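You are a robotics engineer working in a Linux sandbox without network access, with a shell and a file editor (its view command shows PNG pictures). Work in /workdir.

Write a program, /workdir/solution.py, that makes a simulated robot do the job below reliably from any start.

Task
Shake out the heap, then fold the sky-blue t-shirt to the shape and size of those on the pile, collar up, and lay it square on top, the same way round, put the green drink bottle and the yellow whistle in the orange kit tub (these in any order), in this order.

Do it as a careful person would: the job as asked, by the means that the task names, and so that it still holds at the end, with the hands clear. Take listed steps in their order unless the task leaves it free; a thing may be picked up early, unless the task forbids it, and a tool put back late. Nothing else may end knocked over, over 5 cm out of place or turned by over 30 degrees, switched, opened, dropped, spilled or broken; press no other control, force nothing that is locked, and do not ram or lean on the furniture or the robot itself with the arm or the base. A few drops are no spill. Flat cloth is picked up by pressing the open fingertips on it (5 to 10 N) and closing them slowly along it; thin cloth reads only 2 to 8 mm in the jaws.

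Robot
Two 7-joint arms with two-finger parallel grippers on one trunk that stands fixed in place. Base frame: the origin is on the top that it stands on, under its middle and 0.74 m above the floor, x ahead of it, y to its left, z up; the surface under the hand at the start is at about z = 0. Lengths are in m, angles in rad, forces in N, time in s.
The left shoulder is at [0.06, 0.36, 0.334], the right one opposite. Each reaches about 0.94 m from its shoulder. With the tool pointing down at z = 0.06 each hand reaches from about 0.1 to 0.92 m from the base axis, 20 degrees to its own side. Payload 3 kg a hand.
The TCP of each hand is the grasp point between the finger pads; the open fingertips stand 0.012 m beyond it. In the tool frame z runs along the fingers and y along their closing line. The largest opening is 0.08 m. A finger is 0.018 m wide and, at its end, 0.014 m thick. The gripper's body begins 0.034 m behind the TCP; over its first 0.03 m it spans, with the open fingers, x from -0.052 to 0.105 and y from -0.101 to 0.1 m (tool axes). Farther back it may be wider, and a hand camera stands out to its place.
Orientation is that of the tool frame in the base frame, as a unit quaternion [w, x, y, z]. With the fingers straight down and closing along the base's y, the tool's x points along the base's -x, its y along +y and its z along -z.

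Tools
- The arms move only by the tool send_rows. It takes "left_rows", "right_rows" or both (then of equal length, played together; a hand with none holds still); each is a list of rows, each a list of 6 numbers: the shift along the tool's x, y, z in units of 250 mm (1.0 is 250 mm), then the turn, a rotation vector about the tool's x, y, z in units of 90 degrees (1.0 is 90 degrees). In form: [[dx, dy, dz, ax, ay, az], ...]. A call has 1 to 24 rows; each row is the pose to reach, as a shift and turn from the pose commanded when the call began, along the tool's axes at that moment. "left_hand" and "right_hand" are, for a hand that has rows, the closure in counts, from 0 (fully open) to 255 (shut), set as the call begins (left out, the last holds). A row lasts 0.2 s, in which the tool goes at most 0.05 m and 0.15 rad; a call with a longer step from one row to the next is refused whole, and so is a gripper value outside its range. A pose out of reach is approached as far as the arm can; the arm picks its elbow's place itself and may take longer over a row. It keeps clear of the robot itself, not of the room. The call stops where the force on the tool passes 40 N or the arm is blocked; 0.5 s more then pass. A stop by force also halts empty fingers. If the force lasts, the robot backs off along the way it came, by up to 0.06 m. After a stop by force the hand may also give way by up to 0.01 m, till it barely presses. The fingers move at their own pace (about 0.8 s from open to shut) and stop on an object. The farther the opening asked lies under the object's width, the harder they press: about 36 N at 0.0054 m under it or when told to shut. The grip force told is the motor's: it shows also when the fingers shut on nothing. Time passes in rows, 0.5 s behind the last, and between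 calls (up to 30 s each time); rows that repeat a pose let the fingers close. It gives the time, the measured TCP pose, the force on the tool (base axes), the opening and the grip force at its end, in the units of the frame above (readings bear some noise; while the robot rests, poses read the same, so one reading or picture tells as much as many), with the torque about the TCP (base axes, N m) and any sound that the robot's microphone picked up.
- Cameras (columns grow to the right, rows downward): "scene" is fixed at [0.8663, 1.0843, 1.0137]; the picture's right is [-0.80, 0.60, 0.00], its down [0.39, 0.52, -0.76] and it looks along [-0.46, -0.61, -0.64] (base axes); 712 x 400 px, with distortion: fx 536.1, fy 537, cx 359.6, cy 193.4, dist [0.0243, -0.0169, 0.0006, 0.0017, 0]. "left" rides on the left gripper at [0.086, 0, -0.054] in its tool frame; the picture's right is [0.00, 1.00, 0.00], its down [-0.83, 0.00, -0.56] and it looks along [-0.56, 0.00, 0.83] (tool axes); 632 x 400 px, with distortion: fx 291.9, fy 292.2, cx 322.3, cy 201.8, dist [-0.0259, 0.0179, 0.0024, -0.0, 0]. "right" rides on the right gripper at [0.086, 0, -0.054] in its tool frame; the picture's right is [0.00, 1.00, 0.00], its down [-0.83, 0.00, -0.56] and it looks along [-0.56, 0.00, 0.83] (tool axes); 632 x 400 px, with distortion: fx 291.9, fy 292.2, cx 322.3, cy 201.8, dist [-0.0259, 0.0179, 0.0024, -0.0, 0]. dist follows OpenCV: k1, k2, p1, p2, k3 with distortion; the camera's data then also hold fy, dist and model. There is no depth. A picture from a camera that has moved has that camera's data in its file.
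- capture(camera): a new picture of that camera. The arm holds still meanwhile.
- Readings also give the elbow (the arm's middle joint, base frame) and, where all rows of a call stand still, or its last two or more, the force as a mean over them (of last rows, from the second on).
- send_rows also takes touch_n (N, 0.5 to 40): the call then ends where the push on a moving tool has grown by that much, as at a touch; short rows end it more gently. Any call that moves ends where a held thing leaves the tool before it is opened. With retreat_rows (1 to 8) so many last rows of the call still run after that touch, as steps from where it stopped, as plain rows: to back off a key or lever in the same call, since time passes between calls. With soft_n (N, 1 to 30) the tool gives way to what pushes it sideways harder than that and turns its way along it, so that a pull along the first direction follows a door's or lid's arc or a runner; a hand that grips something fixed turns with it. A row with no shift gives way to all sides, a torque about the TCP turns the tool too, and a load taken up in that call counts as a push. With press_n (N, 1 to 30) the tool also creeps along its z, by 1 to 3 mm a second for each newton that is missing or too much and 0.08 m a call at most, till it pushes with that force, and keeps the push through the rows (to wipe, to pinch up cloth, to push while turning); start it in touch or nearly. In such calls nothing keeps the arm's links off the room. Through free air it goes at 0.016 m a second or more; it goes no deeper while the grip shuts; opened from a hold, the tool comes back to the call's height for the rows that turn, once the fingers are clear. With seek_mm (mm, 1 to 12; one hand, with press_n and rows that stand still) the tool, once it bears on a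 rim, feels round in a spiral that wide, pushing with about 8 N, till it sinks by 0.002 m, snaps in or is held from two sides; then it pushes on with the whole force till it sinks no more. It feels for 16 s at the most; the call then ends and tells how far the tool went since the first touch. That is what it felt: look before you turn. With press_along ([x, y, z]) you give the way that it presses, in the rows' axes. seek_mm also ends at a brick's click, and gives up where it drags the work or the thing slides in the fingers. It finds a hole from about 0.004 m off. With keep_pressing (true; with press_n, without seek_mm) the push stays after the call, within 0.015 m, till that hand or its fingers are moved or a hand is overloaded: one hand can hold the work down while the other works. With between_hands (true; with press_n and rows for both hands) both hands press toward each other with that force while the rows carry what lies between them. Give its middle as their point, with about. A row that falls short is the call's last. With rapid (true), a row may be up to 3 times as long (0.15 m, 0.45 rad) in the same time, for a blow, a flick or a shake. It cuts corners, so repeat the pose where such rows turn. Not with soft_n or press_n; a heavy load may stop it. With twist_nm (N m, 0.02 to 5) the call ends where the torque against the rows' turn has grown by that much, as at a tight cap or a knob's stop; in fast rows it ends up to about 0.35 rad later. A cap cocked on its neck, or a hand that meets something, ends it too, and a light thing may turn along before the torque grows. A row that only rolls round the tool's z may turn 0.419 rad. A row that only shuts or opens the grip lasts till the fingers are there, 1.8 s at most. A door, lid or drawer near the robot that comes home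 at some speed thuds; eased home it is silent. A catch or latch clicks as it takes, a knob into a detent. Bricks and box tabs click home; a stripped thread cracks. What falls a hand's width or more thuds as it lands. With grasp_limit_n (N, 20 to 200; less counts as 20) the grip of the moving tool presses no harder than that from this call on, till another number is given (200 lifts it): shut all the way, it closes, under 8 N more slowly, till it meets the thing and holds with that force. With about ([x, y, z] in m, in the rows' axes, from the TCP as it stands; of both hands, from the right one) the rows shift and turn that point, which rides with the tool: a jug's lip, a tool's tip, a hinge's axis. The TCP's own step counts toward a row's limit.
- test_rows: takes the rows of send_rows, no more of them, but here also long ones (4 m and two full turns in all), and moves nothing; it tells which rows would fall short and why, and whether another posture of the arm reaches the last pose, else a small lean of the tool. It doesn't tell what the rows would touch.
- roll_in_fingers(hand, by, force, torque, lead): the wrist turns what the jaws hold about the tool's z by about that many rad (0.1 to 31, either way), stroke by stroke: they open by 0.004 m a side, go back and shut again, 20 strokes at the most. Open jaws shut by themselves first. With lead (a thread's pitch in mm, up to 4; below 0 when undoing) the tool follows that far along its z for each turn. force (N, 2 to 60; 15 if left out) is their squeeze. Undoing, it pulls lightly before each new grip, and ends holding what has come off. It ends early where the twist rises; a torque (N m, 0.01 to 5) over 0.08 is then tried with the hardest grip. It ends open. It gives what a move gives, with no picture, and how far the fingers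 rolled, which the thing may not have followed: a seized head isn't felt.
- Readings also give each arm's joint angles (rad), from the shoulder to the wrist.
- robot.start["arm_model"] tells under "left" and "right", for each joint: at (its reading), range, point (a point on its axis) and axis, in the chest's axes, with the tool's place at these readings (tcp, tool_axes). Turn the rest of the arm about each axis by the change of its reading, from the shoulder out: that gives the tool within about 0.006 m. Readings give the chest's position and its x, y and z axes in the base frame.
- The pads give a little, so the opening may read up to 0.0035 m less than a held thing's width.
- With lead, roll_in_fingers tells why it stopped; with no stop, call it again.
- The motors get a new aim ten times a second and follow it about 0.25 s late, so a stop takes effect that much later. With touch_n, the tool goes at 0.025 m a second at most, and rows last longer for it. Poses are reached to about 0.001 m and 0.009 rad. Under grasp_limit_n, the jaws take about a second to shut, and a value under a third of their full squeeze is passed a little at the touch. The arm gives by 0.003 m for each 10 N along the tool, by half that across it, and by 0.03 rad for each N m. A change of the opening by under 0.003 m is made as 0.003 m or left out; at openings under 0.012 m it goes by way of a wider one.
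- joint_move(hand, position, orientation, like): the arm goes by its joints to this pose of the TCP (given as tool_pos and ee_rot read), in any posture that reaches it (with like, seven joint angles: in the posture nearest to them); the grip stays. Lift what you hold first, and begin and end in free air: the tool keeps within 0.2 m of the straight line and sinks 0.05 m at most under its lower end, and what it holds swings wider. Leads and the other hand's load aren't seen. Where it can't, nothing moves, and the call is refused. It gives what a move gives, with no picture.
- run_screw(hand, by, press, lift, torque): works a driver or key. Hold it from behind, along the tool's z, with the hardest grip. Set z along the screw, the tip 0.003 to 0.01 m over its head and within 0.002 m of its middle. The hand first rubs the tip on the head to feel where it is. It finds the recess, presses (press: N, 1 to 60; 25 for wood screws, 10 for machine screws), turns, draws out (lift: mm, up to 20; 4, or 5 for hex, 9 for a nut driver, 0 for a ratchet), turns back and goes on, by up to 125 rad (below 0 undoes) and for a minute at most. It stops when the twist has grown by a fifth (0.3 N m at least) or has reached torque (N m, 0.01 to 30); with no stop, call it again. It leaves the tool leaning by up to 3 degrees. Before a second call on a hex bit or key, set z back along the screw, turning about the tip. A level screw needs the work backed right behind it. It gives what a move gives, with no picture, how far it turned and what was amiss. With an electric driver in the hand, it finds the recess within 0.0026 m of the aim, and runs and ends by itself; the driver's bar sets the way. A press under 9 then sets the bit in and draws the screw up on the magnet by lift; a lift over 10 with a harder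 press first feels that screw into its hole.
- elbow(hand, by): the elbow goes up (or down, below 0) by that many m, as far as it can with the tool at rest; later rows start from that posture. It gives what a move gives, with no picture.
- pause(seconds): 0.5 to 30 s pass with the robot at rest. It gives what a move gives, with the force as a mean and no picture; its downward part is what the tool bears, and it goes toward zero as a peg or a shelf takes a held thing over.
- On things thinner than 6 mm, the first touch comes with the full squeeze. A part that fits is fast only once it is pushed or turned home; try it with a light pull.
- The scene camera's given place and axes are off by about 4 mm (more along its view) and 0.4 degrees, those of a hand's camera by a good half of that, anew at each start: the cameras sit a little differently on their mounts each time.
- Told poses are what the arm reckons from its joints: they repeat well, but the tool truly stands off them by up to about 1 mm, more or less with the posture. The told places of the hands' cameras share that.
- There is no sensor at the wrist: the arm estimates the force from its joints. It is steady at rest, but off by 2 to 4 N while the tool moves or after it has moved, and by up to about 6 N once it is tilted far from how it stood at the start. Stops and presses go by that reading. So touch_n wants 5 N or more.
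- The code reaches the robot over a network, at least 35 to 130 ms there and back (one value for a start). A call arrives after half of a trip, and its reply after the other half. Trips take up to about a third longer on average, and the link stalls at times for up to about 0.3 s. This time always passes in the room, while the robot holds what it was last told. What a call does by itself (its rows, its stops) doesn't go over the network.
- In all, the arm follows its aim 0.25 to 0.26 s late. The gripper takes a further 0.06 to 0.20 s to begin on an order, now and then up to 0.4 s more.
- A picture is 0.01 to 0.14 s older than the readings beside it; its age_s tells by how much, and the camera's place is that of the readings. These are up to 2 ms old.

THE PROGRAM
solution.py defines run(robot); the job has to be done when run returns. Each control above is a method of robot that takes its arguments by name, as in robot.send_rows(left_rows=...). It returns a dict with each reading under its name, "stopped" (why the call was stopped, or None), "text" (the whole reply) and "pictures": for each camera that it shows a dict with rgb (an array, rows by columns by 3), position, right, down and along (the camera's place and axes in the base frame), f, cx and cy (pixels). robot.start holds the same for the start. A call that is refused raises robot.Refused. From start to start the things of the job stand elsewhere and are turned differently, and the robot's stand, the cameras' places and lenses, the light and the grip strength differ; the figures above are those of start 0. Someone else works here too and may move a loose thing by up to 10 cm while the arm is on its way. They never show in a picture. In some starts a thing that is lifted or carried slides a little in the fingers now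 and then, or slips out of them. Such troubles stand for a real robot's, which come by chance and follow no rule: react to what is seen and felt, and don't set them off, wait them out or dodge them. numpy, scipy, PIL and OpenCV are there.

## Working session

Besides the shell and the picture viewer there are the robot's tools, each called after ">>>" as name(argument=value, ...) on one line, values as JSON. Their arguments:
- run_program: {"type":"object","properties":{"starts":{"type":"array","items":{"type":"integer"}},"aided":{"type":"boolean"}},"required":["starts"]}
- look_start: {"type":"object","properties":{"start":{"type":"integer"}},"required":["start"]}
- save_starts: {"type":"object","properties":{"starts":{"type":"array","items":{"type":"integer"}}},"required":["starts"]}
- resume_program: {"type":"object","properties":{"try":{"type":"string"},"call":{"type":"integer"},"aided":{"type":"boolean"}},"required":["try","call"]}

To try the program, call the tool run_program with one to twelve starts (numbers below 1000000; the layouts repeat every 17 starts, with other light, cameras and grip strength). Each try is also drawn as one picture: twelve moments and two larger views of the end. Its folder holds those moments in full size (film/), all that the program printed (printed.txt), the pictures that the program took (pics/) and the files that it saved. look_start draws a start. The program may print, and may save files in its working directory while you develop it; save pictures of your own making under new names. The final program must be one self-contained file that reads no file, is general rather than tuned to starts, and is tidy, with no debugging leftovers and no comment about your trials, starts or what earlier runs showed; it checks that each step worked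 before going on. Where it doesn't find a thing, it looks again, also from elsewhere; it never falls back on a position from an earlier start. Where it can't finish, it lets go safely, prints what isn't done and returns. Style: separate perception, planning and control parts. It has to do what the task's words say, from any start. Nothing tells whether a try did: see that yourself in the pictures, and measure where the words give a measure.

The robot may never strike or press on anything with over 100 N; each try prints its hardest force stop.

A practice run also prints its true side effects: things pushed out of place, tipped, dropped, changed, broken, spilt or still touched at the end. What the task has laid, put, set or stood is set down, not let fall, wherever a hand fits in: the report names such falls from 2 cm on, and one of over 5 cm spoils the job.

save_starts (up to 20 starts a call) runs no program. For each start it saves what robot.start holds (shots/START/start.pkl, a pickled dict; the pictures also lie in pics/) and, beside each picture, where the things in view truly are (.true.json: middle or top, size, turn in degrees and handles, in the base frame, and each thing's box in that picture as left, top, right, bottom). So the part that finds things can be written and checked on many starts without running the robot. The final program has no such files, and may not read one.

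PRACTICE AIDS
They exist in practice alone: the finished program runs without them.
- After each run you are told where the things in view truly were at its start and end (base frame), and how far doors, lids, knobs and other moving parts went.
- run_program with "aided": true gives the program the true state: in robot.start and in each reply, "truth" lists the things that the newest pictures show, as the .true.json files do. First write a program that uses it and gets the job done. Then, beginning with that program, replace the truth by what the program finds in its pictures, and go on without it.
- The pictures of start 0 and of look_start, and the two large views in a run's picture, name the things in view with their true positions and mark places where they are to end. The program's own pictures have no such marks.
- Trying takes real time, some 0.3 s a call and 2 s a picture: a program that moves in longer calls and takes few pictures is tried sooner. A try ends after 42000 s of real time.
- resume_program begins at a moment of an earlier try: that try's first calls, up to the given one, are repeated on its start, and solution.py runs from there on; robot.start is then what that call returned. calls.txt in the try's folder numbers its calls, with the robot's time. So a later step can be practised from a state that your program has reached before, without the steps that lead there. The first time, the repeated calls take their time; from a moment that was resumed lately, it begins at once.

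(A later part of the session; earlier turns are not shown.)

```bash
cd /workdir; cat dev/src/1_perception.py
```

```text
# =============================================================================
# Perception
# =============================================================================

# Where the open fingers show in a hand camera (normalised image coordinates, right half).
FINGER_IN_VIEW = np.array([[0.31, 0.19], [0.66, 0.19], [1.2, 0.70], [1.2, 0.9], [0.45, 0.9], [0.31, 0.58]])

# Materials by log(R/G) and log(B/G), both relative to the table's colour.
MATERIALS = {
    "table": lambda r, b: (np.abs(r) < 0.09) & (np.abs(b) < 0.13) & (r + 0.6 * b < 0.095),
    "white": lambda r, b: (r + 0.6 * b > 0.11) & (r > 0) & (r < 0.2) & (b > 0.03) & (b < 0.32),
    "shirt": lambda r, b: (b - r > 0.36) & (r < -0.1) & (b > 0.1),
    "wood": lambda r, b: (r > 0.1) & (r < 0.5) & (b < 0.05) & (b > -0.45),
    "orange": lambda r, b: (r > 0.52) & (b < -0.58),
    "yellow": lambda r, b: (r > 0.02) & (r < 0.40) & (b < -0.52),
    "green": lambda r, b: (r < -0.3) & (b < -0.25),
}


class View:
    """A picture of a hand camera, with the camera's model and its colour cast taken out."""

    def __init__(self, picture, cast=None):
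        self.origin = np.array(picture["position"], float)
        u, _, vt = np.linalg.svd(np.array([picture[k] for k in ("right", "down", "along")], float))
        self.axes = u @ vt
        self.focal = np.array([picture["f"], picture.get("fy", picture["f"])])
        self.centre = np.array([picture["cx"], picture["cy"]])
        self.distortion = np.array(picture.get("dist", [0] * 5), float)
        self.rgb = cv2.GaussianBlur(np.asarray(picture["rgb"], np.float32), (0, 0), 0.8)
        clear = np.ones(self.rgb.shape[:2], np.uint8)
        for side in (-1, 1):
            cv2.fillPoly(clear, [np.int32(FINGER_IN_VIEW * [side, 1] * self.focal + self.centre)], 0)
        self.clear = clear
        self.cast = self._table_colour() if cast is None else cast

    def _table_colour(self):
        """The commonest colour of the surface in front of the robot, as log(R/G) and log(B/G)."""
        top = TopView(self, (0.40, self.origin[1] / 2), (0.24, 0.32), 0.0, 0.006, cast=np.zeros(2))
        colours = np.column_stack([top.red[top.seen], top.blue[top.seen]])
        cast = np.median(colours, axis=0)
        for radius in (0.2, 0.08):
            cast = np.median(colours[np.linalg.norm(colours - cast, axis=1) < radius], axis=0)
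        return cast

    def project(self, points):
        """Pixels of points; those behind the camera fall far outside the picture."""
        local = (np.asarray(points, float) - self.origin) @ self.axes.T
        x, y = (local[..., k] / np.maximum(local[..., 2], 1e-3) for k in (0, 1))
        k1, k2, p1, p2, k3 = self.distortion
        r2 = np.minimum(x * x + y * y, 2.5)
        gain = 1 + r2 * (k1 + r2 * (k2 + r2 * k3))
        bent = np.stack([x * gain + 2 * p1 * x * y + p2 * (r2 + 2 * x * x),
                         y * gain + p1 * (r2 + 2 * y * y) + 2 * p2 * x * y], -1)
        return np.where(local[..., 2:] > 0.01, bent * self.focal + self.centre, -1e4)

    def top(self, centre, half, z=0.0, cell=0.0015):
        return TopView(self, centre, (half, half), z, cell, self.cast)


class TopView:
    """A picture laid onto the level plane at height z; rows run along x, columns along y."""

    def __init__(self, view, centre, half, z, cell, cast):
        self.cell = cell
        self.corner = np.asarray(centre, float)[:2] - half
        shape = np.round(2 * np.asarray(half) / cell).astype(int)
        self.xy = self.corner + cell * np.moveaxis(np.indices(shape), 0, -1)
        pixels = view.project(np.dstack([self.xy, np.full(shape, z)])).astype(np.float32)
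        self.seen = cv2.remap(view.clear, pixels, None, cv2.INTER_NEAREST) > 0
        level = np.log(cv2.remap(view.rgb, pixels, None, cv2.INTER_LINEAR, borderMode=cv2.BORDER_REPLICATE) + 6)
        self.light = level[..., 1]
        self.red = level[..., 0] - self.light - cast[0]
        self.blue = level[..., 2] - self.light - cast[1]

    def mask(self, material):
        return MATERIALS[material](self.red, self.blue) & self.seen

    def blob(self, mask, least_area, bridge=0.0, smooth=0.003):
        """The largest patch of the mask with its holes filled, or None if it is too small."""
        mask = mask.astype(np.uint8)
        for operation, size in ((cv2.MORPH_OPEN, smooth), (cv2.MORPH_CLOSE, bridge)):
            width = 2 * int(size / self.cell / 2) + 1
            mask = cv2.morphologyEx(mask, operation, cv2.getStructuringElement(cv2.MORPH_ELLIPSE, (width, width)))
        labels, count = ndimage.label(mask)
        if count == 0:
            return None
        patch = ndimage.binary_fill_holes(labels == 1 + np.argmax(np.bincount(labels.ravel())[1:]))
        return Blob(self, patch) if patch.sum() * self.cell ** 2 >= least_area else None


class Blob:
    """A patch of a top view, with its outline running counter-clockwise."""

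    SPACING = 0.002

    def __init__(self, top, patch):
        self.top, self.patch = top, patch
        self.points = top.xy[patch]
        self.area = len(self.points) * top.cell ** 2
        self.centre = self.points.mean(0)
        contours, _ = cv2.findContours(patch.astype(np.uint8), cv2.RETR_EXTERNAL, cv2.CHAIN_APPROX_NONE)
        edge = top.corner + top.cell * max(contours, key=len)[:, 0, ::-1].astype(float)
        if cv2.contourArea(np.float32(edge), oriented=True) < 0:
            edge = edge[::-1]
        self.outline = along_polygon(ndimage.gaussian_filter1d(edge, 1.0, axis=0, mode="wrap"), self.SPACING)
        self.whole = not (patch & ~ndimage.binary_erosion(top.seen, iterations=2)).any()

    def covers(self, points):
        cells = np.round((np.atleast_2d(points) - self.top.corner) / self.top.cell).astype(int)
        inside = ((cells >= 0) & (cells < self.patch.shape)).all(1)
        return inside & self.patch[tuple(np.where(inside[:, None], cells, 0).T)]

    def extreme(self, direction, near, radius):
        """The outline's outermost point in a direction, among those near a place."""
        distance = np.linalg.norm(self.outline - near, axis=1)
        close = self.outline[distance <= max(radius, distance.min())]
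        return close[np.argmax(close @ direction)]

    def corners(self, arm=0.02, least_turn=0.6):
        """Convex corners of the outline: (index, turn, inward direction)."""
        n = int(arm / self.SPACING)
        back, ahead = (np.roll(self.outline, k, 0) - self.outline for k in (n, -n))
        turn = wrap(np.arctan2(ahead[:, 1], ahead[:, 0]) - np.arctan2(-back[:, 1], -back[:, 0]))
        peaks = (turn > least_turn) & (turn == ndimage.maximum_filter1d(turn, 2 * n + 1, mode="wrap"))
        return [(i, turn[i], unit(unit(back[i]) + unit(ahead[i]))) for i in np.flatnonzero(peaks)]


def fit_outline(blob, polygon, guesses):
    """The frame that lays a polygon best onto a blob's outline, and the mean misfit."""
    model = along_polygon(polygon, 0.006)
    tree = cKDTree(blob.outline)

    def misfit(q):
        return tree.query(Frame(q[:2], q[2]).world(model))[0]

    fits = [least_squares(misfit, np.r_[g.origin, g.angle], loss="soft_l1", f_scale=0.004,
                          x_scale=[1, 1, 5], diff_step=1e-3, max_nfev=25) for g in guesses]
    best = min(fits, key=lambda f: f.cost)
    return Frame(best.x[:2], wrap(best.x[2])), float(np.mean(misfit(best.x)))


def fit_box(blob, angle):
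    """The rectangle whose sides follow a blob's edges: its frame (at the middle) and its size."""
    for band in (0.03, 0.012, 0.008):
        local = Frame(blob.centre, angle).local(blob.outline)
        low, high = np.percentile(local, [12, 88], axis=0)
        slopes, weights, edges = [], [], np.array([low, high])
        for k in (0, 1):
            inner = np.abs(local[:, 1 - k] - (low + high)[1 - k] / 2) < 0.42 * (high - low)[1 - k]
            for end in (0, 1):
                side = local[inner & (np.abs(local[:, k] - edges[end, k]) < band)]
                if len(side) > 10:
                    edges[end, k] = np.median(side[:, k])
                    slopes.append(np.polyfit(side[:, 1 - k], side[:, k], 1)[0] * (2 * k - 1))
                    weights.append(len(side) ** 2)
        middle = Frame(blob.centre, angle).world(edges.mean(0))
        angle += np.average(slopes, weights=weights) if slopes else 0.0
    return Frame(middle, wrap(angle)), edges[1] - edges[0]


def long_axis(blob):
    (_, _), (w, h), degrees = cv2.minAreaRect(np.float32(blob.outline))
    return np.radians(degrees) + (0 if w > h else np.pi / 2)


# --- The shirt ---

def find_shirt(view, near, z=0.003):
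    top = view.top(near, 0.42, z)
    return top.blob(top.mask("shirt"), 0.008, bridge=0.006)


def shows_print(shirt):
    """Whether the white number of the front can be seen."""
    inner = ndimage.binary_erosion(shirt.patch, iterations=6)
    pale = ndimage.binary_opening(inner & ~shirt.top.mask("shirt"), iterations=2)
    return pale.sum() * shirt.top.cell ** 2 > 2e-4


def farthest_corners(shirt):
    """The two sharp corners that lie farthest apart, each as (point, inward direction)."""
    corners = shirt.corners(0.014, 0.3)

    def merit(pair):
        (i, turn_i, _), (j, turn_j, _) = pair
        return norm(shirt.outline[i] - shirt.outline[j]) + 0.025 * (min(turn_i, 1.3) + min(turn_j, 1.3))

    pair = max(((a, b) for k, a in enumerate(corners) for b in corners[:k]), key=merit)
    return [(shirt.outline[i], inward) for i, _, inward in pair]


def find_hem(shirt):
    """A straight edge as long as the hem with cloth behind it: its two corners, or None."""
    outline, count = shirt.outline, len(shirt.outline)
    corners = [i for i, _, _ in shirt.corners(0.03, 0.7)]
    best, best_merit = None, 0.0
    for i in corners:
        for j in corners:
            length = norm(outline[j] - outline[i])
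            if not 0.27 < length < 0.36:
                continue
            edge = Frame((outline[i] + outline[j]) / 2, bearing(outline[j] - outline[i]) + np.pi / 2)
            bulge = np.abs(edge.local(outline[np.arange(i, i + (j - i) % count) % count])[:, 1]).max()
            if bulge > 0.035:
                continue
            across, along = np.meshgrid(np.linspace(-0.13, 0.13, 9), np.linspace(0.04, 0.2, 7))
            filled = shirt.covers(edge.world(np.column_stack([across.ravel(), along.ravel()]))).mean()
            beside = shirt.covers(edge.world([[s * 0.2, v] for s in (-1, 1) for v in (0.03, 0.07, 0.11, 0.15)]))
            merit = 2 * filled - 0.6 * beside.mean() - 4 * bulge - 4 * abs(length - 2 * HEM_HALF) - 1.45
            if merit > best_merit:
                best, best_merit = (edge, outline[i], outline[j]), merit
    if best is None:
        return None
    edge = best[0]
    return [shirt.extreme(sign * edge.across - edge.along, corner, 0.03) for sign, corner in zip((-1, 1), best[1:])]


def hem_frame(corners):
    return Frame((corners[0] + corners[1]) / 2, bearing(corners[1] - corners[0]) + np.pi / 2)


# --- The pile ---

Pile = namedtuple("Pile", "frame size")     # the frame's `along` points from the collar to the far end


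def white_patch(top):
    """White cloth that lies on a wooden board."""
    bases = np.min([np.linalg.norm(top.xy - s, axis=-1) for s in SHOULDER.values()], axis=0) < 0.1
    pale = top.mask("white") & ~bases & (top.light > np.median(top.light[top.mask("table")]) - 0.1)
    return top.blob(pale, 0.012, bridge=0.008, smooth=0.009)


def find_pile(view, near):
    """The top shirt of the pile, if it is wholly in view."""
    blob = white_patch(view.top(near, 0.24, PILE_TOP - 0.012))
    if blob is None or not blob.whole:
        return None
    frame, size = fit_box(blob, long_axis(blob))
    if not (0.15 < size[0] < 0.24 and 0.18 < size[1] < 0.29):
        return None
    # The neckline shows as a dark seam near one end.
    light = blob.top.light
    seams = np.maximum(cv2.GaussianBlur(light, (0, 0), 7) - cv2.GaussianBlur(light, (0, 0), 1.5), 0)
    across, along = np.moveaxis(frame.local(blob.top.xy), -1, 0)
    middle = (np.abs(across) < 0.05) & ndimage.binary_erosion(blob.patch, iterations=4)
    darkness = [np.mean(seams[middle & (np.abs(along - end * (size[1] / 2 - 0.045)) < 0.035)] ** 2) for end in (-1, 1)]
    return Pile(Frame(frame.origin, wrap(frame.angle + np.pi * (darkness[1] > darkness[0]))), size)
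```

```bash
cd /workdir; cat dev/src/2_map.py dev/src/3_kit.py
```

```text
# --- The table and what stands on it ---

class TableMap:
    """What covers each cell of the table, and how far each cell is from obstacles."""

    CELL = 0.005
    MIDDLE, HALF = np.array([0.35, 0.0]), np.array([0.6, 1.0])
    KINDS = ("unseen", "other", "table", "shirt", "wood", "white", "orange", "yellow", "green")

    def __init__(self, views):
        tops = [TopView(v, self.MIDDLE, self.HALF, 0.0, self.CELL, v.cast) for v in views]
        self.xy = tops[0].xy
        self.kind = np.zeros(self.xy.shape[:2], int)
        nearest = np.full(self.kind.shape, np.inf)
        for view, top in zip(views, tops):
            slant = np.where(top.seen, np.linalg.norm(self.xy - view.origin[:2], axis=-1), np.inf)
            kind = np.ones_like(self.kind)
            for number, name in enumerate(self.KINDS[2:], 2):
                kind[top.mask(name)] = number
            self.kind = np.where(slant < nearest, kind, self.kind)
            nearest = np.minimum(nearest, slant)

        surface = self.patch(self.of("table"), 0.1)
        if surface is None:
            raise Trouble("the table top is not in view")
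        self.low, self.high = self.xy[surface].min(0), self.xy[surface].max(0)
        self.low[0] = min(self.low[0], 0.0)
        self.on_table = ((self.xy >= self.low) & (self.xy <= self.high)).all(-1)
        self.robot = np.min([np.linalg.norm(self.xy - s, axis=-1) - 0.1 for s in SHOULDER.values()]
                            + [np.linalg.norm(self.xy, axis=-1) - 0.06], axis=0) < 0

        # Whatever stands beside the table may be tall.
        beside = (self.xy[..., 1] < self.low[1] - 0.05) | (self.xy[..., 1] > self.high[1] + 0.05)
        things = self.on_table & ndimage.binary_opening(~self.of("unseen", "table", "shirt"), iterations=2)
        raised = self.on_table & ndimage.binary_opening(self.of("white", "orange", "green", "yellow"))
        self.cloth_room = self._distance(things | self.robot | ~self.on_table)
        self.finger_room = self._distance(things | self.robot | beside)
        self.hand_room = self._distance(ndimage.binary_dilation(raised) | self.robot | beside)

    def _distance(self, blocked):
        return (ndimage.distance_transform_edt(~blocked) - ndimage.distance_transform_edt(blocked)) * self.CELL

    def of(self, *names):
        return np.isin(self.kind, [self.KINDS.index(name) for name in names])

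    def patch(self, mask, least_area):
        labels, count = ndimage.label(ndimage.binary_opening(mask))
        sizes = np.bincount(labels.ravel())[1:] * self.CELL ** 2
        return labels == 1 + np.argmax(sizes) if count and sizes.max() >= least_area else None

    def spot(self, material, least_area):
        """Roughly where a thing of that material is, or None."""
        patch = self.patch(self.of(material) & self.on_table & ~self.robot, least_area)
        return None if patch is None else self.xy[patch].mean(0)

    def room(self, field, points):
        cells = np.round((np.asarray(points)[..., :2] - self.xy[0, 0]) / self.CELL).astype(int)
        return field[np.clip(cells[..., 0], 0, field.shape[0] - 1), np.clip(cells[..., 1], 0, field.shape[1] - 1)]

    def hand_clearance(self, points, yaw):
        """How far the body of a hand at table level stays from all that stands higher than it."""
        heading, closing = toward(yaw), toward(yaw + np.pi / 2)
        return np.min([self.room(self.hand_room, points + a * heading + b * closing) - radius
                       for a, b, radius in HAND_BODY], axis=0)


# --- The kit ---

Tub = namedtuple("Tub", "frame")                        # `along` runs the tub's long way
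Item = namedtuple("Item", "point angle standing")       # where to grasp it, and its long axis


def find_tub(view, near):
    top = view.top(near, 0.24, TUB_RIM - 0.002)
    blob = top.blob(top.mask("orange"), 0.008, bridge=0.012, smooth=0.006)
    if blob is None or not blob.whole:
        return None
    frame, size = fit_box(blob, long_axis(blob))
    return Tub(frame) if np.abs(size[::-1] - TUB_SIZE).max() < 0.025 else None


def patch_of(view, material, near, z):
    """The patch that a small thing shows on the level plane at height z, if wholly in view."""
    top = view.top(near, 0.22, z, 0.001)
    blob = top.blob(top.mask(material), {"green": 6e-4, "yellow": 2e-4}[material], bridge=0.004)
    return blob if blob is not None and blob.whole else None


def triangulate(views, material, near):
    """Where the lines of sight to a thing meet, or None if they do not."""
    normal, offset, lines = np.zeros((3, 3)), np.zeros(3), []
    for view in views:
        blob = patch_of(view, material, near, 0.03)
        if blob is None:
            return None
        ray = unit(at(blob.centre, 0.03) - view.origin)
        across = np.eye(3) - np.outer(ray, ray)
        normal, offset = normal + across, offset + across @ view.origin
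        lines.append((across, view.origin))
    point = np.linalg.solve(normal, offset)
    return point if max(norm(across @ (point - origin)) for across, origin in lines) < 0.006 else None


def find_bottle(views, near):
    point = triangulate(views, "green", near)
    if point is None or not 0.01 < point[2] < 0.12:
        return None
    if point[2] > 0.052:
        return Item(point[:2], 0.0, True)
    bodies = [patch_of(view, "green", point, point[2]) for view in views]
    if None in bodies:
        return None
    body = bodies[-1]
    axis = np.linalg.eigh(sum(np.cov(b.points.T) for b in bodies))[1][:, 1]
    frame = Frame(point[:2], bearing(axis))
    across, along = np.moveaxis(frame.local(body.top.xy), -1, 0)
    cap = body.top.mask("white") & (np.abs(across) < 0.02) & (np.abs(along) < 0.09)
    frame = Frame(frame.origin, frame.angle + np.pi * (along[cap].sum() < 0))
    foot = np.percentile(frame.local(body.outline)[:, 1], 2)
    return Item(frame.world([0, foot + BOTTLE_LENGTH / 2]), frame.angle, False)


def find_whistle(views, near):
    point = triangulate(views, "yellow", near)
    if point is None or not -0.005 < point[2] < 0.05:
        return None
    blob = patch_of(views[-1], "yellow", point, point[2])
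    if blob is None:
        return None
    depth = ndimage.distance_transform_edt(blob.patch)
    chamber = blob.top.xy[depth > 0.85 * depth.max()].mean(0)
    axis = np.linalg.eigh(np.cov(blob.points.T))[1][:, 1]
    return Item(chamber, bearing(axis * np.sign(axis @ (blob.centre - chamber) + 1e-9)), False)
```

```bash
cd /workdir; cat dev/src/4_planning.py
```

```text
# =============================================================================
# Planning
# =============================================================================
# A hand's way is an array of waypoints (x, y, z, yaw, pitch). Yaw is the heading, square to the
# closing line and away from the camera; pitch tips the fingers toward the heading.

SAFE_Z = 0.19               # clears the standing bottle
PINCH_GAP = 0.034           # opening for a pinch at an edge
PINCH_OUTSIDE = 0.003       # the outer finger comes down this far outside the edge
CORNER_INSET = 0.013        # from a corner along the edge to the middle of the fingers
FOLD_SLACK = 0.007          # cloth that a fold's bend takes up
COMB_HEIGHT = 0.005
HEM_HANG = 0.39             # how far the shirt hangs down from its hem
SLEEVE_HANG = 0.31          # ... and from its sleeves
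SLEEVE_SPAN = 0.47
SIDE_ARC, CROSS_ARC = 0.8, 0.8
CARRY_GAP, CARRY_ACROSS, CARRY_Z = 0.05, 1.0, 0.09


def waypoint(point, z, yaw, pitch=0.0):
    return np.array([point[0], point[1], z, yaw, pitch])


def pinch_depth(gap=None):
    """How far inside the edge the cloth is held after a pinch."""
    return (PINCH_GAP if gap is None else gap) - PINCH_OUTSIDE


def reach_margin(hand, points, spare=0.0):
    """How far inside the hand's reach the points are; `spare` is what leaning the hand may add."""
    radius = np.linalg.norm(np.asarray(points)[..., :2] - SHOULDER[hand], axis=-1)
    return np.minimum(radius - REACH[0], REACH[1] - radius) + spare


def pair_margin(left, right, spare=0.0):
    """Margin for both hands to be at their points at once, without crossing the arms."""
    apart = np.linalg.norm(left - right, axis=-1)
    uncrossed = left[..., 1] - right[..., 1] + np.interp(apart, [0.15, 0.28], [-0.07, 0.10])
    return np.minimum(np.minimum(reach_margin("left", left, spare), reach_margin("right", right, spare)), uncrossed)


def share(first, second, spare=0.0):
    """Which hand takes which of two points: the hands in the points' order, and the margin."""
    return max((HANDS, float(pair_margin(first, second, spare))),
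               (HANDS[::-1], float(pair_margin(second, first, spare))), key=lambda choice: choice[1])


def within_wrist(hand, way):
    """The way with its yaws unwrapped and placed best in the wrist's range, and the margin left."""
    way = np.array(way, float)
    way[:, 3] = np.unwrap(way[:, 3])
    offset = way[:, :2] - SHOULDER[hand]
    turn = way[:, 3] - np.unwrap(np.arctan2(offset[:, 1], offset[:, 0])) + SIDE[hand] * 0.83
    shift = -2 * np.pi * np.round((turn.max() + turn.min()) / (4 * np.pi))
    way[:, 3] += shift
    return way, 2.75 - np.abs(turn + shift).max()


def best_heading(table, hand, way, yaws):
    """The way turned by that of the yaws which suits the wrist and the surroundings best."""
    def merit(yaw):
        turned, margin = within_wrist(hand, way + [0, 0, 0, yaw, 0])
        low = [table.hand_clearance(w[:2], w[3]) for w in turned if w[2] < 0.04]
        return min(0.1 * margin, 0.025, *low) - 0.002 * yaws.index(yaw)

    return within_wrist(hand, way + [0, 0, 0, max(yaws, key=merit), 0])[0]


def facing_pair(middle, axis, apart, z):
    """Waypoints of two hands that face each other; `axis` is the bearing from right to left."""
    return {hand: waypoint(middle + SIDE[hand] * apart / 2 * toward(axis), z, axis - np.pi * (hand == "left"))
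            for hand in HANDS}


def pair_ways(pairs):
    return {hand: within_wrist(hand, [pair[hand] for pair in pairs])[0] for hand in HANDS}


def pair_axis(left, right):
    return np.pi / 2 + wrap(bearing(left - right) - np.pi / 2)


# --- Where to lay the shirt ---

class Sites:
    """Margins for a shirt frame of one bearing, for many places of its origin at once."""

    GRID = np.stack(np.meshgrid(np.arange(0.12, 0.75, 0.01), np.arange(-0.4, 0.45, 0.01)), -1).reshape(-1, 2)

    def __init__(self, table, angle, origins=GRID):
        self.table, self.angle, self.origins = table, angle, origins
        self.frame = Frame(np.zeros(2), angle)
        self.left = 1.0 if self.frame.across[1] > 0 else -1.0

    def place(self, across, along):
        return self.origins + self.frame.world([across, along])

    def cloth(self, polygon):
        points = np.vstack([polygon, along_polygon(polygon, 0.05)])
        return np.min([self.table.room(self.table.cloth_room, self.place(*p)) for p in points], axis=0)

    def hand(self, across, along, yaws):
        return 0.01 + np.max([self.table.hand_clearance(self.place(across, along), self.angle + yaw)
                              for yaw in yaws], axis=0)

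    def facing(self, across, along, left, spare=0.02):
        """Two hands that face each other across the shirt, down at the table."""
        reach = pair_margin(self.place(left * across, along), self.place(-left * across, along), spare)
        return np.min([reach] + [self.hand(s * across, along, [s * np.pi / 2]) for s in (-1, 1)], axis=0)

    def aloft(self, across, along, left):
        return pair_margin(self.place(left * across, along), self.place(-left * across, along), 0.05)

    def folding(self):
        """The least margin over all that the hands do to fold a shirt lying here."""
        margins = [self.facing(0.078, along, self.left) for along in (0.36, -0.02)]
        margins.append(self.cloth(rectangle(0.09, -0.04, 0.0)))
        for s in (-1, 1):
            hem, sleeve = self.place(s * 0.145, 0.015), self.place(s * 0.215, 0.315)
            margins += [np.maximum(pair_margin(hem, sleeve, 0.02), pair_margin(sleeve, hem, 0.02)),
                        self.hand(s * 0.145, 0.015, [0, np.pi]), self.hand(s * 0.215, 0.315, [0, np.pi])]
        return np.min(margins, axis=0)

    def hem_lay(self, left):
        return np.min([self.cloth(SHIRT_OUTLINE), self.facing(0.15, 0.0, left), self.aloft(0.15, 0.42, left)], axis=0)

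    def hem_pinch(self, left):
        return self.facing(0.15, 0.02, left, 0.0)

    def best(self, margins):
        k = np.argmax(margins)
        return Frame(self.origins[k], self.angle), float(margins[k])


def plan_folding_site(table, pile):
    """Where to fold: with room for the hands, and so that the fold can lead the way onto the pile."""
    inner = np.sign(pile.frame.local([0.4, 0.0])[0])
    choices = []
    for turn in np.radians(np.arange(15, 80, 7.5)):
        sites = Sites(table, wrap(pile.frame.angle + inner * turn))
        frame, margin = sites.best(np.minimum(sites.folding(), sites.hem_lay(sites.left)))
        choices.append((min(margin, 0.035) - 0.02 * turn, frame))
    return max(choices, key=lambda choice: choice[0])[1]


def left_side(frame):
    """The sign of `across` on which the left hand works."""
    return 1.0 if frame.across[1] > 0 else -1.0


def plan_halfway_site(table, left, goal_left):
    """Where to lay the shirt by its hem so that the hands can swap corners next time."""
    choices = []
    for angle in np.radians([-110, -100, -90, -80, -70, 70, 80, 90, 100, 110]):
        sites = Sites(table, angle)
        choices.append(sites.best(np.minimum(sites.hem_lay(left), sites.hem_pinch(goal_left))))
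    return max(choices, key=lambda choice: choice[1])[0]


def plan_first_site(table):
    """Where to lay the shirt by its sleeves: the frame of its hem, and the left hand's side.

    It is best if either hand can then take either corner, as the face that comes up is not known.
    """
    outline = np.vstack([rectangle(0.17, -0.03, 0.3), [[-0.24, 0.29], [0.24, 0.29]]])
    choices = []
    for angle in np.radians(np.arange(-180, 180, 10)):
        sites = Sites(table, angle)
        cloth, pinches = sites.cloth(outline), [sites.hem_pinch(left) for left in (-1, 1)]
        for left in (-1, 1):
            laying = np.min([cloth, sites.facing(0.225, 0.3, left, 0.04), sites.aloft(0.235, -0.05, left)], axis=0)
            for pinch, bonus in ((np.minimum(*pinches), 0.04), (np.maximum(*pinches), 0.0)):
                frame, margin = sites.best(np.minimum(laying, pinch))
                choices.append((min(margin, 0.04) + bonus * (margin > 0.012), frame, left))
    return max(choices, key=lambda choice: choice[0])[1:]


def lay_ways(site, left, apart, start, end, hang):
    """Ways that bring hanging cloth down along `site`, from `start` to `end`, trailing it flat."""
    axis = pair_axis(site.world([left, 0]), site.world([-left, 0]))
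    stations = [(0.0, hang + 0.045), (0.18, 0.84 * hang + 0.02), (0.88, 0.055), (1.0, TIP + COMB_HEIGHT + LAYER)]
    return [facing_pair(site.world([0, start + t * (end - start)]), axis, apart, z) for t, z in stations]


# --- Heap, folds and carry ---

def plan_heap_drag(table, corners):
    """One hand draws the heap by a corner into the middle of the table."""
    middle = np.array([0.43, 0.0])
    choices = []
    for hand in HANDS:
        for corner, inward in corners:
            start = corner + 0.03 * inward
            yaws = [bearing(inward) + flip + turn for turn in (0, 0.4, -0.4, 0.8, -0.8, 1.2, -1.2) for flip in (0, np.pi)]
            end = middle + 0.17 * unit(middle - start) * [0.3, 1]
            side = toward(bearing(end - start) + np.pi / 2)
            t = np.linspace(0, 1, 14)[:, None]
            tracks = [start + t * (end - start) + np.sin(np.pi * t) * bow * side for bow in np.linspace(-0.2, 0.2, 9)]
            track = max(tracks, key=lambda p: np.minimum(table.room(table.cloth_room, p[2:]), 0.14).sum()
                        + np.minimum(reach_margin(hand, p, 0.06), 0).sum())
            heights = np.r_[TIP, np.full(len(track) - 2, 0.07), 0.03]
            way = best_heading(table, hand, np.array([waypoint(p, z, 0.0) for p, z in zip(track, heights)]), yaws)
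            margin = min(reach_margin(hand, start, 0.03), table.hand_clearance(start, way[0, 3]) + 0.01, 0.03)
            choices.append((margin - 0.02 * norm(end - start), hand, way))
    return max(choices, key=lambda choice: choice[0])[1:]


def fold_arc(start, end, height, land_z, count):
    """Waypoints (yaw still zero) that turn a flap over without pulling at the cloth under it."""
    t = np.linspace(0, 1, count + 1)
    z = TIP + LAYER + height * (1 - np.abs(2 * t - 1) ** 1.5) + t * (land_z - TIP - LAYER)
    return np.array([waypoint(start + s * (end - start), h, 0.0) for s, h in zip(t, z)])


def plan_side_fold(table, frame, side, edges, crease):
    """Ways that fold one side in at across = side * crease; `edges` are its hem and sleeve points."""
    hands, _ = share(*edges, 0.02)
    ways = {}
    for hand, edge, facing in zip(hands, edges, (0.0, np.pi)):
        across, along = frame.local(edge)
        flap = side * across - pinch_depth() - crease
        start, end = (frame.world([side * u, along]) for u in (crease + flap, crease - flap + FOLD_SLACK))
        arc = fold_arc(start, end, SIDE_ARC * flap, TIP + COMB_HEIGHT + 2 * LAYER, 8)
        ways[hand] = best_heading(table, hand, arc, [frame.angle + facing, frame.angle + facing + np.pi])
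    return ways


def plan_cross_fold(frame, edges, crease):
    """Ways that fold the collar end over at along = crease; `edges` are the two shoulder points."""
    hands, _ = share(*edges, 0.02)
    ways = {}
    for hand, edge in zip(hands, edges):
        across, along = frame.local(edge)
        flap = along - pinch_depth() - crease
        start, end = (frame.world([across, v]) for v in (crease + flap, crease - flap + 2.5 * FOLD_SLACK))
        arc = fold_arc(start, end, CROSS_ARC * flap, TIP + COMB_HEIGHT + 4 * LAYER, 14)
        ways[hand] = within_wrist(hand, arc + [0, 0, 0, frame.angle + np.sign(across) * np.pi / 2, 0.2])[0]
    return ways


def trailing_angles(track, angle, lever):
    """How a flat thing turns when it is drawn along a track by the point `lever` from its middle."""
    angles, offset = [angle], np.arctan2(-lever[0], lever[1])
    rate = norm(lever) / (norm(lever) ** 2 + 0.08 ** 2)
    for step in np.diff(track, axis=0):
        angles.append(angles[-1] + rate * norm(step) * np.sin(bearing(step) - angles[-1] - offset))
    return np.array(angles)


def plan_tow(hand, start, end, lever):
    """A track for the held point that takes the folded shirt from one frame to another."""
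    first, last = start.world(lever), end.world(lever)
    offset, span = np.arctan2(-lever[0], lever[1]), norm(last - first)
    t = np.linspace(0, 1, 31)[:, None]
    best = None
    for lead in np.radians(np.arange(-45, 46, 7.5)):
        for finish in np.radians(np.arange(-45, 46, 2.5)):
            knots = (first, first + 0.4 * span * toward(start.angle + offset + lead),
                     last - 0.4 * span * toward(end.angle + offset + finish), last)
            track = sum(w * k for w, k in zip(((1 - t) ** 3, 3 * t * (1 - t) ** 2, 3 * t * t * (1 - t), t ** 3), knots))
            angles = trailing_angles(track, start.angle, lever)
            cost = (8 * abs(wrap(angles[-1] - end.angle)) + 0.5 * lead ** 2 + finish ** 2
                    - 10 * min(reach_margin(hand, track[:24], 0.03).min(), 0))
            if best is None or cost < best[0]:
                best = (cost, track, angles)
    return best[1:]
```

```bash
cd /workdir; cat dev/src/5_control.py
```

```text
# =============================================================================
# Control
# =============================================================================

ROW_TIME = 0.2
FAST, STEADY, SLOW = 0.48, 0.22, 0.1       # m/s


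def attitude(hand, way_point):
    """The tool's axes at a waypoint, leaning in or out only as far as the arm's reach asks."""
    point, (yaw, pitch) = way_point[:3], way_point[3:]
    upright = Rotation.from_euler("ZY", [yaw, -pitch]).as_matrix() @ np.diag([-1.0, 1.0, -1.0])
    axis = np.cross(at(unit(point[:2] - SHOULDER[hand]), 0), [0, 0, 1.0])

    def leaning(lean):
        axes = Rotation.from_rotvec(axis * lean).as_matrix() @ upright
        flange = point - 0.207 * axes[:, 2] - at(SHOULDER[hand], SHOULDER_Z)
        return axes, norm(flange - 0.088 * unit(flange - axes[:, 2] * (flange @ axes[:, 2])))

    lean, (axes, wrist) = 0.0, leaning(0.0)
    while wrist > 0.695 and lean < 0.9:
        lean += 0.01
        axes, wrist = leaning(lean)
    while wrist < 0.23 and lean > -0.6 and point[2] < 0.36:
        lean -= 0.01
        axes, wrist = leaning(lean)
    return axes


def eye_waypoint(hand, camera, yaw=0.0, lean=0.17):
    """The waypoint that puts the hand's camera at a place, looking down and `lean` ahead."""
    axes = Rotation.from_euler("ZY", [yaw, CAMERA_TILT - lean]).as_matrix() @ np.diag([-1.0, 1.0, -1.0])
    point = np.asarray(camera) - axes @ CAMERA_PLACE
    return within_wrist(hand, [waypoint(point, point[2], yaw, lean - CAMERA_TILT)])[0][0]


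class Arms:
    """Moves the two hands along waypoints and takes their pictures."""

    def __init__(self, robot):
        self.robot, self.reading = robot, robot.start
        self.casts, self.aim, self.place = {}, {}, {}
        for hand in HANDS:
            self._adopt(hand)

    def pose(self, hand):
        w, x, y, z = self.reading[hand + "_ee_rot"]
        return np.array(self.reading[hand + "_tool_pos"], float), Rotation.from_quat([x, y, z, w]).as_matrix()

    def gap(self, hand):
        return self.reading[hand + "_finger_gap"]

    def force(self, hand):
        return np.array(self.reading[hand + "_force"], float)

    def _adopt(self, hand):
        """Carry on from where the hand really is."""
        point, axes = self.aim[hand] = self.pose(hand)
        yaw = bearing(axes[:2, 1]) - np.pi / 2
        pitch = np.arctan2(axes[:2, 2] @ toward(yaw), -axes[2, 2])
        self.place[hand] = within_wrist(hand, [waypoint(point, point[2], yaw, pitch)])[0][0]

    def _poses(self, ways, speeds):
        """Row by row, the waypoint and the pose of each hand."""
        rapid = max(speeds) > 0.245
        most_turn = 0.32 if rapid else 0.13
        place, pose, rows = {h: self.place[h] for h in ways}, {h: self.aim[h] for h in ways}, []
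        for k, speed in enumerate(speeds):
            steps = {h: ways[h][k] - place[h] for h in ways}
            count = max(int(np.ceil(max(norm(s[:3]) / (speed * ROW_TIME), norm(s[3:]) / most_turn, 1) - 1e-6))
                        for s in steps.values())
            for i in range(1, count + 1):
                mid = {h: place[h] + steps[h] * i / count for h in ways}
                turns = {h: Rotation.from_matrix(pose[h][1].T @ attitude(h, mid[h])).as_rotvec() for h in ways}
                parts = max(int(np.ceil(max(norm(turn) / (1.1 * most_turn), 1))) for turn in turns.values())
                for t in np.arange(1, parts + 1) / parts:
                    rows.append({h: (mid[h], (pose[h][0] + t * (mid[h][:3] - pose[h][0]),
                                              pose[h][1] @ Rotation.from_rotvec(t * turns[h]).as_matrix()))
                                 for h in ways})
                pose = {h: rows[-1][h][1] for h in ways}
            place = {h: ways[h][k] for h in ways}
        return rows, rapid

    def _row(self, hand, pose):
        point, axes = self.aim[hand]
        turn = Rotation.from_matrix(axes.T @ pose[1]).as_rotvec()
        return [float(v) for v in np.r_[axes.T @ (pose[0] - point) / 0.25, turn / (np.pi / 2)]]

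    def move(self, ways, speed=STEADY, gap=None, **options):
        """Follow the ways, one speed for all or one for each leg. True if the hands got there."""
        ways = {hand: np.array(way, float) for hand, way in ways.items()}
        rows, rapid = self._poses(ways, np.broadcast_to(speed, len(next(iter(ways.values())))))
        if rapid:
            options["rapid"] = True
        for first in range(0, len(rows), 24):
            chunk = rows[first:first + 24]
            for hand in ways:
                options[hand + "_rows"] = [self._row(hand, row[hand][1]) for row in chunk]
                if gap is not None:
                    options[hand + "_hand"] = int(round(255 * (1 - gap / FULL_GAP)))
            self.reading = self.robot.send_rows(**options)
            arrived = not self.reading["stopped"] and all(self._is_at(h, chunk[-1][h][1]) for h in ways)
            for hand in ways:
                self.place[hand], self.aim[hand] = chunk[-1][hand]
                if not arrived or "press_n" in options:
                    self._adopt(hand)
            if not arrived:
                return False
        return True

    def _is_at(self, hand, pose):
        point, axes = self.pose(hand)
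        return norm(point - pose[0]) < 0.012 and Rotation.from_matrix(axes.T @ pose[1]).magnitude() < 0.06

    def can_follow(self, hand, way):
        """Whether the robot says that the hand alone can follow the way from where it is."""
        rows, _ = self._poses({hand: np.array(way)}, [0.7] * len(way))
        chosen = [rows[int(k)] for k in np.linspace(0, len(rows) - 1, min(len(rows), 24))]
        try:
            reply = self.robot.test_rows(**{hand + "_rows": [self._row(hand, row[hand][1]) for row in chosen]})
        except self.robot.Refused:
            return False
        return "fall short" not in reply["text"]

    def shifted(self, hand, offset=(0, 0), rise=0.0):
        return self.place[hand] + np.r_[offset, rise, 0, 0]

    def raised(self, hand, z=SAFE_Z):
        return self.shifted(hand, rise=max(z - self.place[hand][2], 0))

    def travel(self, goals, gap=None):
        """Take empty hands to waypoints, over everything on the table."""
        def route(hand):
            over = goals[hand].copy()
            over[2] = max(over[2], SAFE_Z)
            return [self.raised(hand), over, goals[hand]]

        def go(hands):
            routes = {hand: route(hand) for hand in hands}
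            legs = [k for k in range(3) if k == 1 or any(
                norm(r[k] - (r[k - 1] if k else self.place[h])) > 1e-3 for h, r in routes.items())]
            return self.move({hand: [r[k] for k in legs] for hand, r in routes.items()}, FAST, gap)

        if go(list(goals)):
            return
        for _ in range(2):
            if all([go([hand]) or self._repose(hand, route(hand)[1]) and go([hand]) for hand in goals]):
                return
        raise Trouble("the hands cannot get to where they are needed")

    def _repose(self, hand, goal):
        """Reach a waypoint in free air in whatever posture the arm needs."""
        x, y, z, w = Rotation.from_matrix(attitude(hand, goal)).as_quat()
        try:
            self.reading = self.robot.joint_move(hand=hand, position=[float(v) for v in goal[:3]],
                                                 orientation=[float(v) for v in (w, x, y, z)])
        except self.robot.Refused:
            return False
        self._adopt(hand)
        return not self.reading["stopped"]

    def rest_waypoint(self, hand):
        return waypoint((0.37, 0.46 * SIDE[hand]), 0.33, 0.0)

    def picture(self, hand):
        view = View(self.robot.capture(camera=hand)["pictures"][hand], self.casts.get(hand))
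        self.casts[hand] = view.cast
        return view

    def look(self, hand, point, height, beside=0.0):
        """A picture of a place from above, with the other hand out of the way."""
        outward = np.asarray(point[:2]) - SHOULDER[hand]
        yaw = bearing(outward) if outward[0] < 0.15 else 0.0
        camera = point[:2] + beside * toward(yaw + np.pi / 2) + 0.03 * toward(yaw)
        self.travel({hand: eye_waypoint(hand, at(camera, height), yaw), other(hand): self.rest_waypoint(other(hand))},
                    FULL_GAP)
        return self.picture(hand)

    def squeeze(self, hands, gap, shifts=None, rows=5, **options):
        """Set the opening while the hands creep by their shifts."""
        shifts = shifts or {}
        creep = np.minimum(np.arange(1, rows + 1) / 2, 1)
        ways = {hand: [self.shifted(hand, t * shifts.get(hand, np.zeros(2)) + 1e-4 * (k % 2))
                       for k, t in enumerate(creep)] for hand in hands}
        return self.move(ways, STEADY, gap, **options)

    def hover(self, starts, gap):
        self.travel({hand: np.r_[w[:2], max(w[2] + 0.09, 0.13), w[3:]] for hand, w in starts.items()}, gap)

    def pinch(self, grips, gap, inward=None, layers=1):
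        """Press the open fingertips on cloth and close them, ending at the waypoints `grips`.

        With `inward`, the inner finger stands still while the outer one sweeps the edge up to it.
        """
        shifts = {hand: inward[hand] * gap / 2 if inward else np.zeros(2) for hand in grips}
        floor = TIP + (layers - 1) * LAYER
        starts = {hand: np.r_[w[:2] - shifts[hand], floor + 0.009 * abs(np.sin(w[4])), w[3:]] for hand, w in grips.items()}
        self.hover(starts, gap)
        down = {hand: [w + [0, 0, rise, 0, 0] for rise in (0.05, 0.018, 0.004, 0)] for hand, w in starts.items()}
        if not self.move(down, [STEADY, 0.16, 0.07, 0.02]):
            return False
        for _ in range(3):
            pushes = {hand: self.force(hand)[2] for hand in grips}
            if all(4.5 < push < 15 for push in pushes.values()):
                break
            self.move({hand: [self.shifted(hand, rise=np.clip((push - 8) * 3e-4, -0.002, 0.006))]
                       for hand, push in pushes.items()})
        self.squeeze(grips, 0.0, shifts)
        if any(self.gap(hand) > 0.02 for hand in grips):
            self.squeeze(grips, 0.0, rows=3)
        return self.holds(grips)

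    def holds(self, hands):
        return all(0.0012 < self.gap(hand) < 0.025 for hand in hands)

    def comb_off(self, hands, direction, length=0.04):
        """Open a little and stroke on low, so that the pinched edge is laid out, then lift."""
        ways = {hand: [self.shifted(hand, direction * run, rise) for run, rise in
                       ((0.001, 0), (0.005, 0), (length, 0), (length + 0.008, 0.02))] for hand in hands}
        self.move(ways, [STEADY, STEADY, SLOW, STEADY], COMB_GAP)

    def let_go(self, hands):
        self.squeeze(hands, 0.04, rows=3)
        self.move({hand: [self.shifted(hand, rise=0.05)] for hand in hands})


COMB_GAP = 0.018
```

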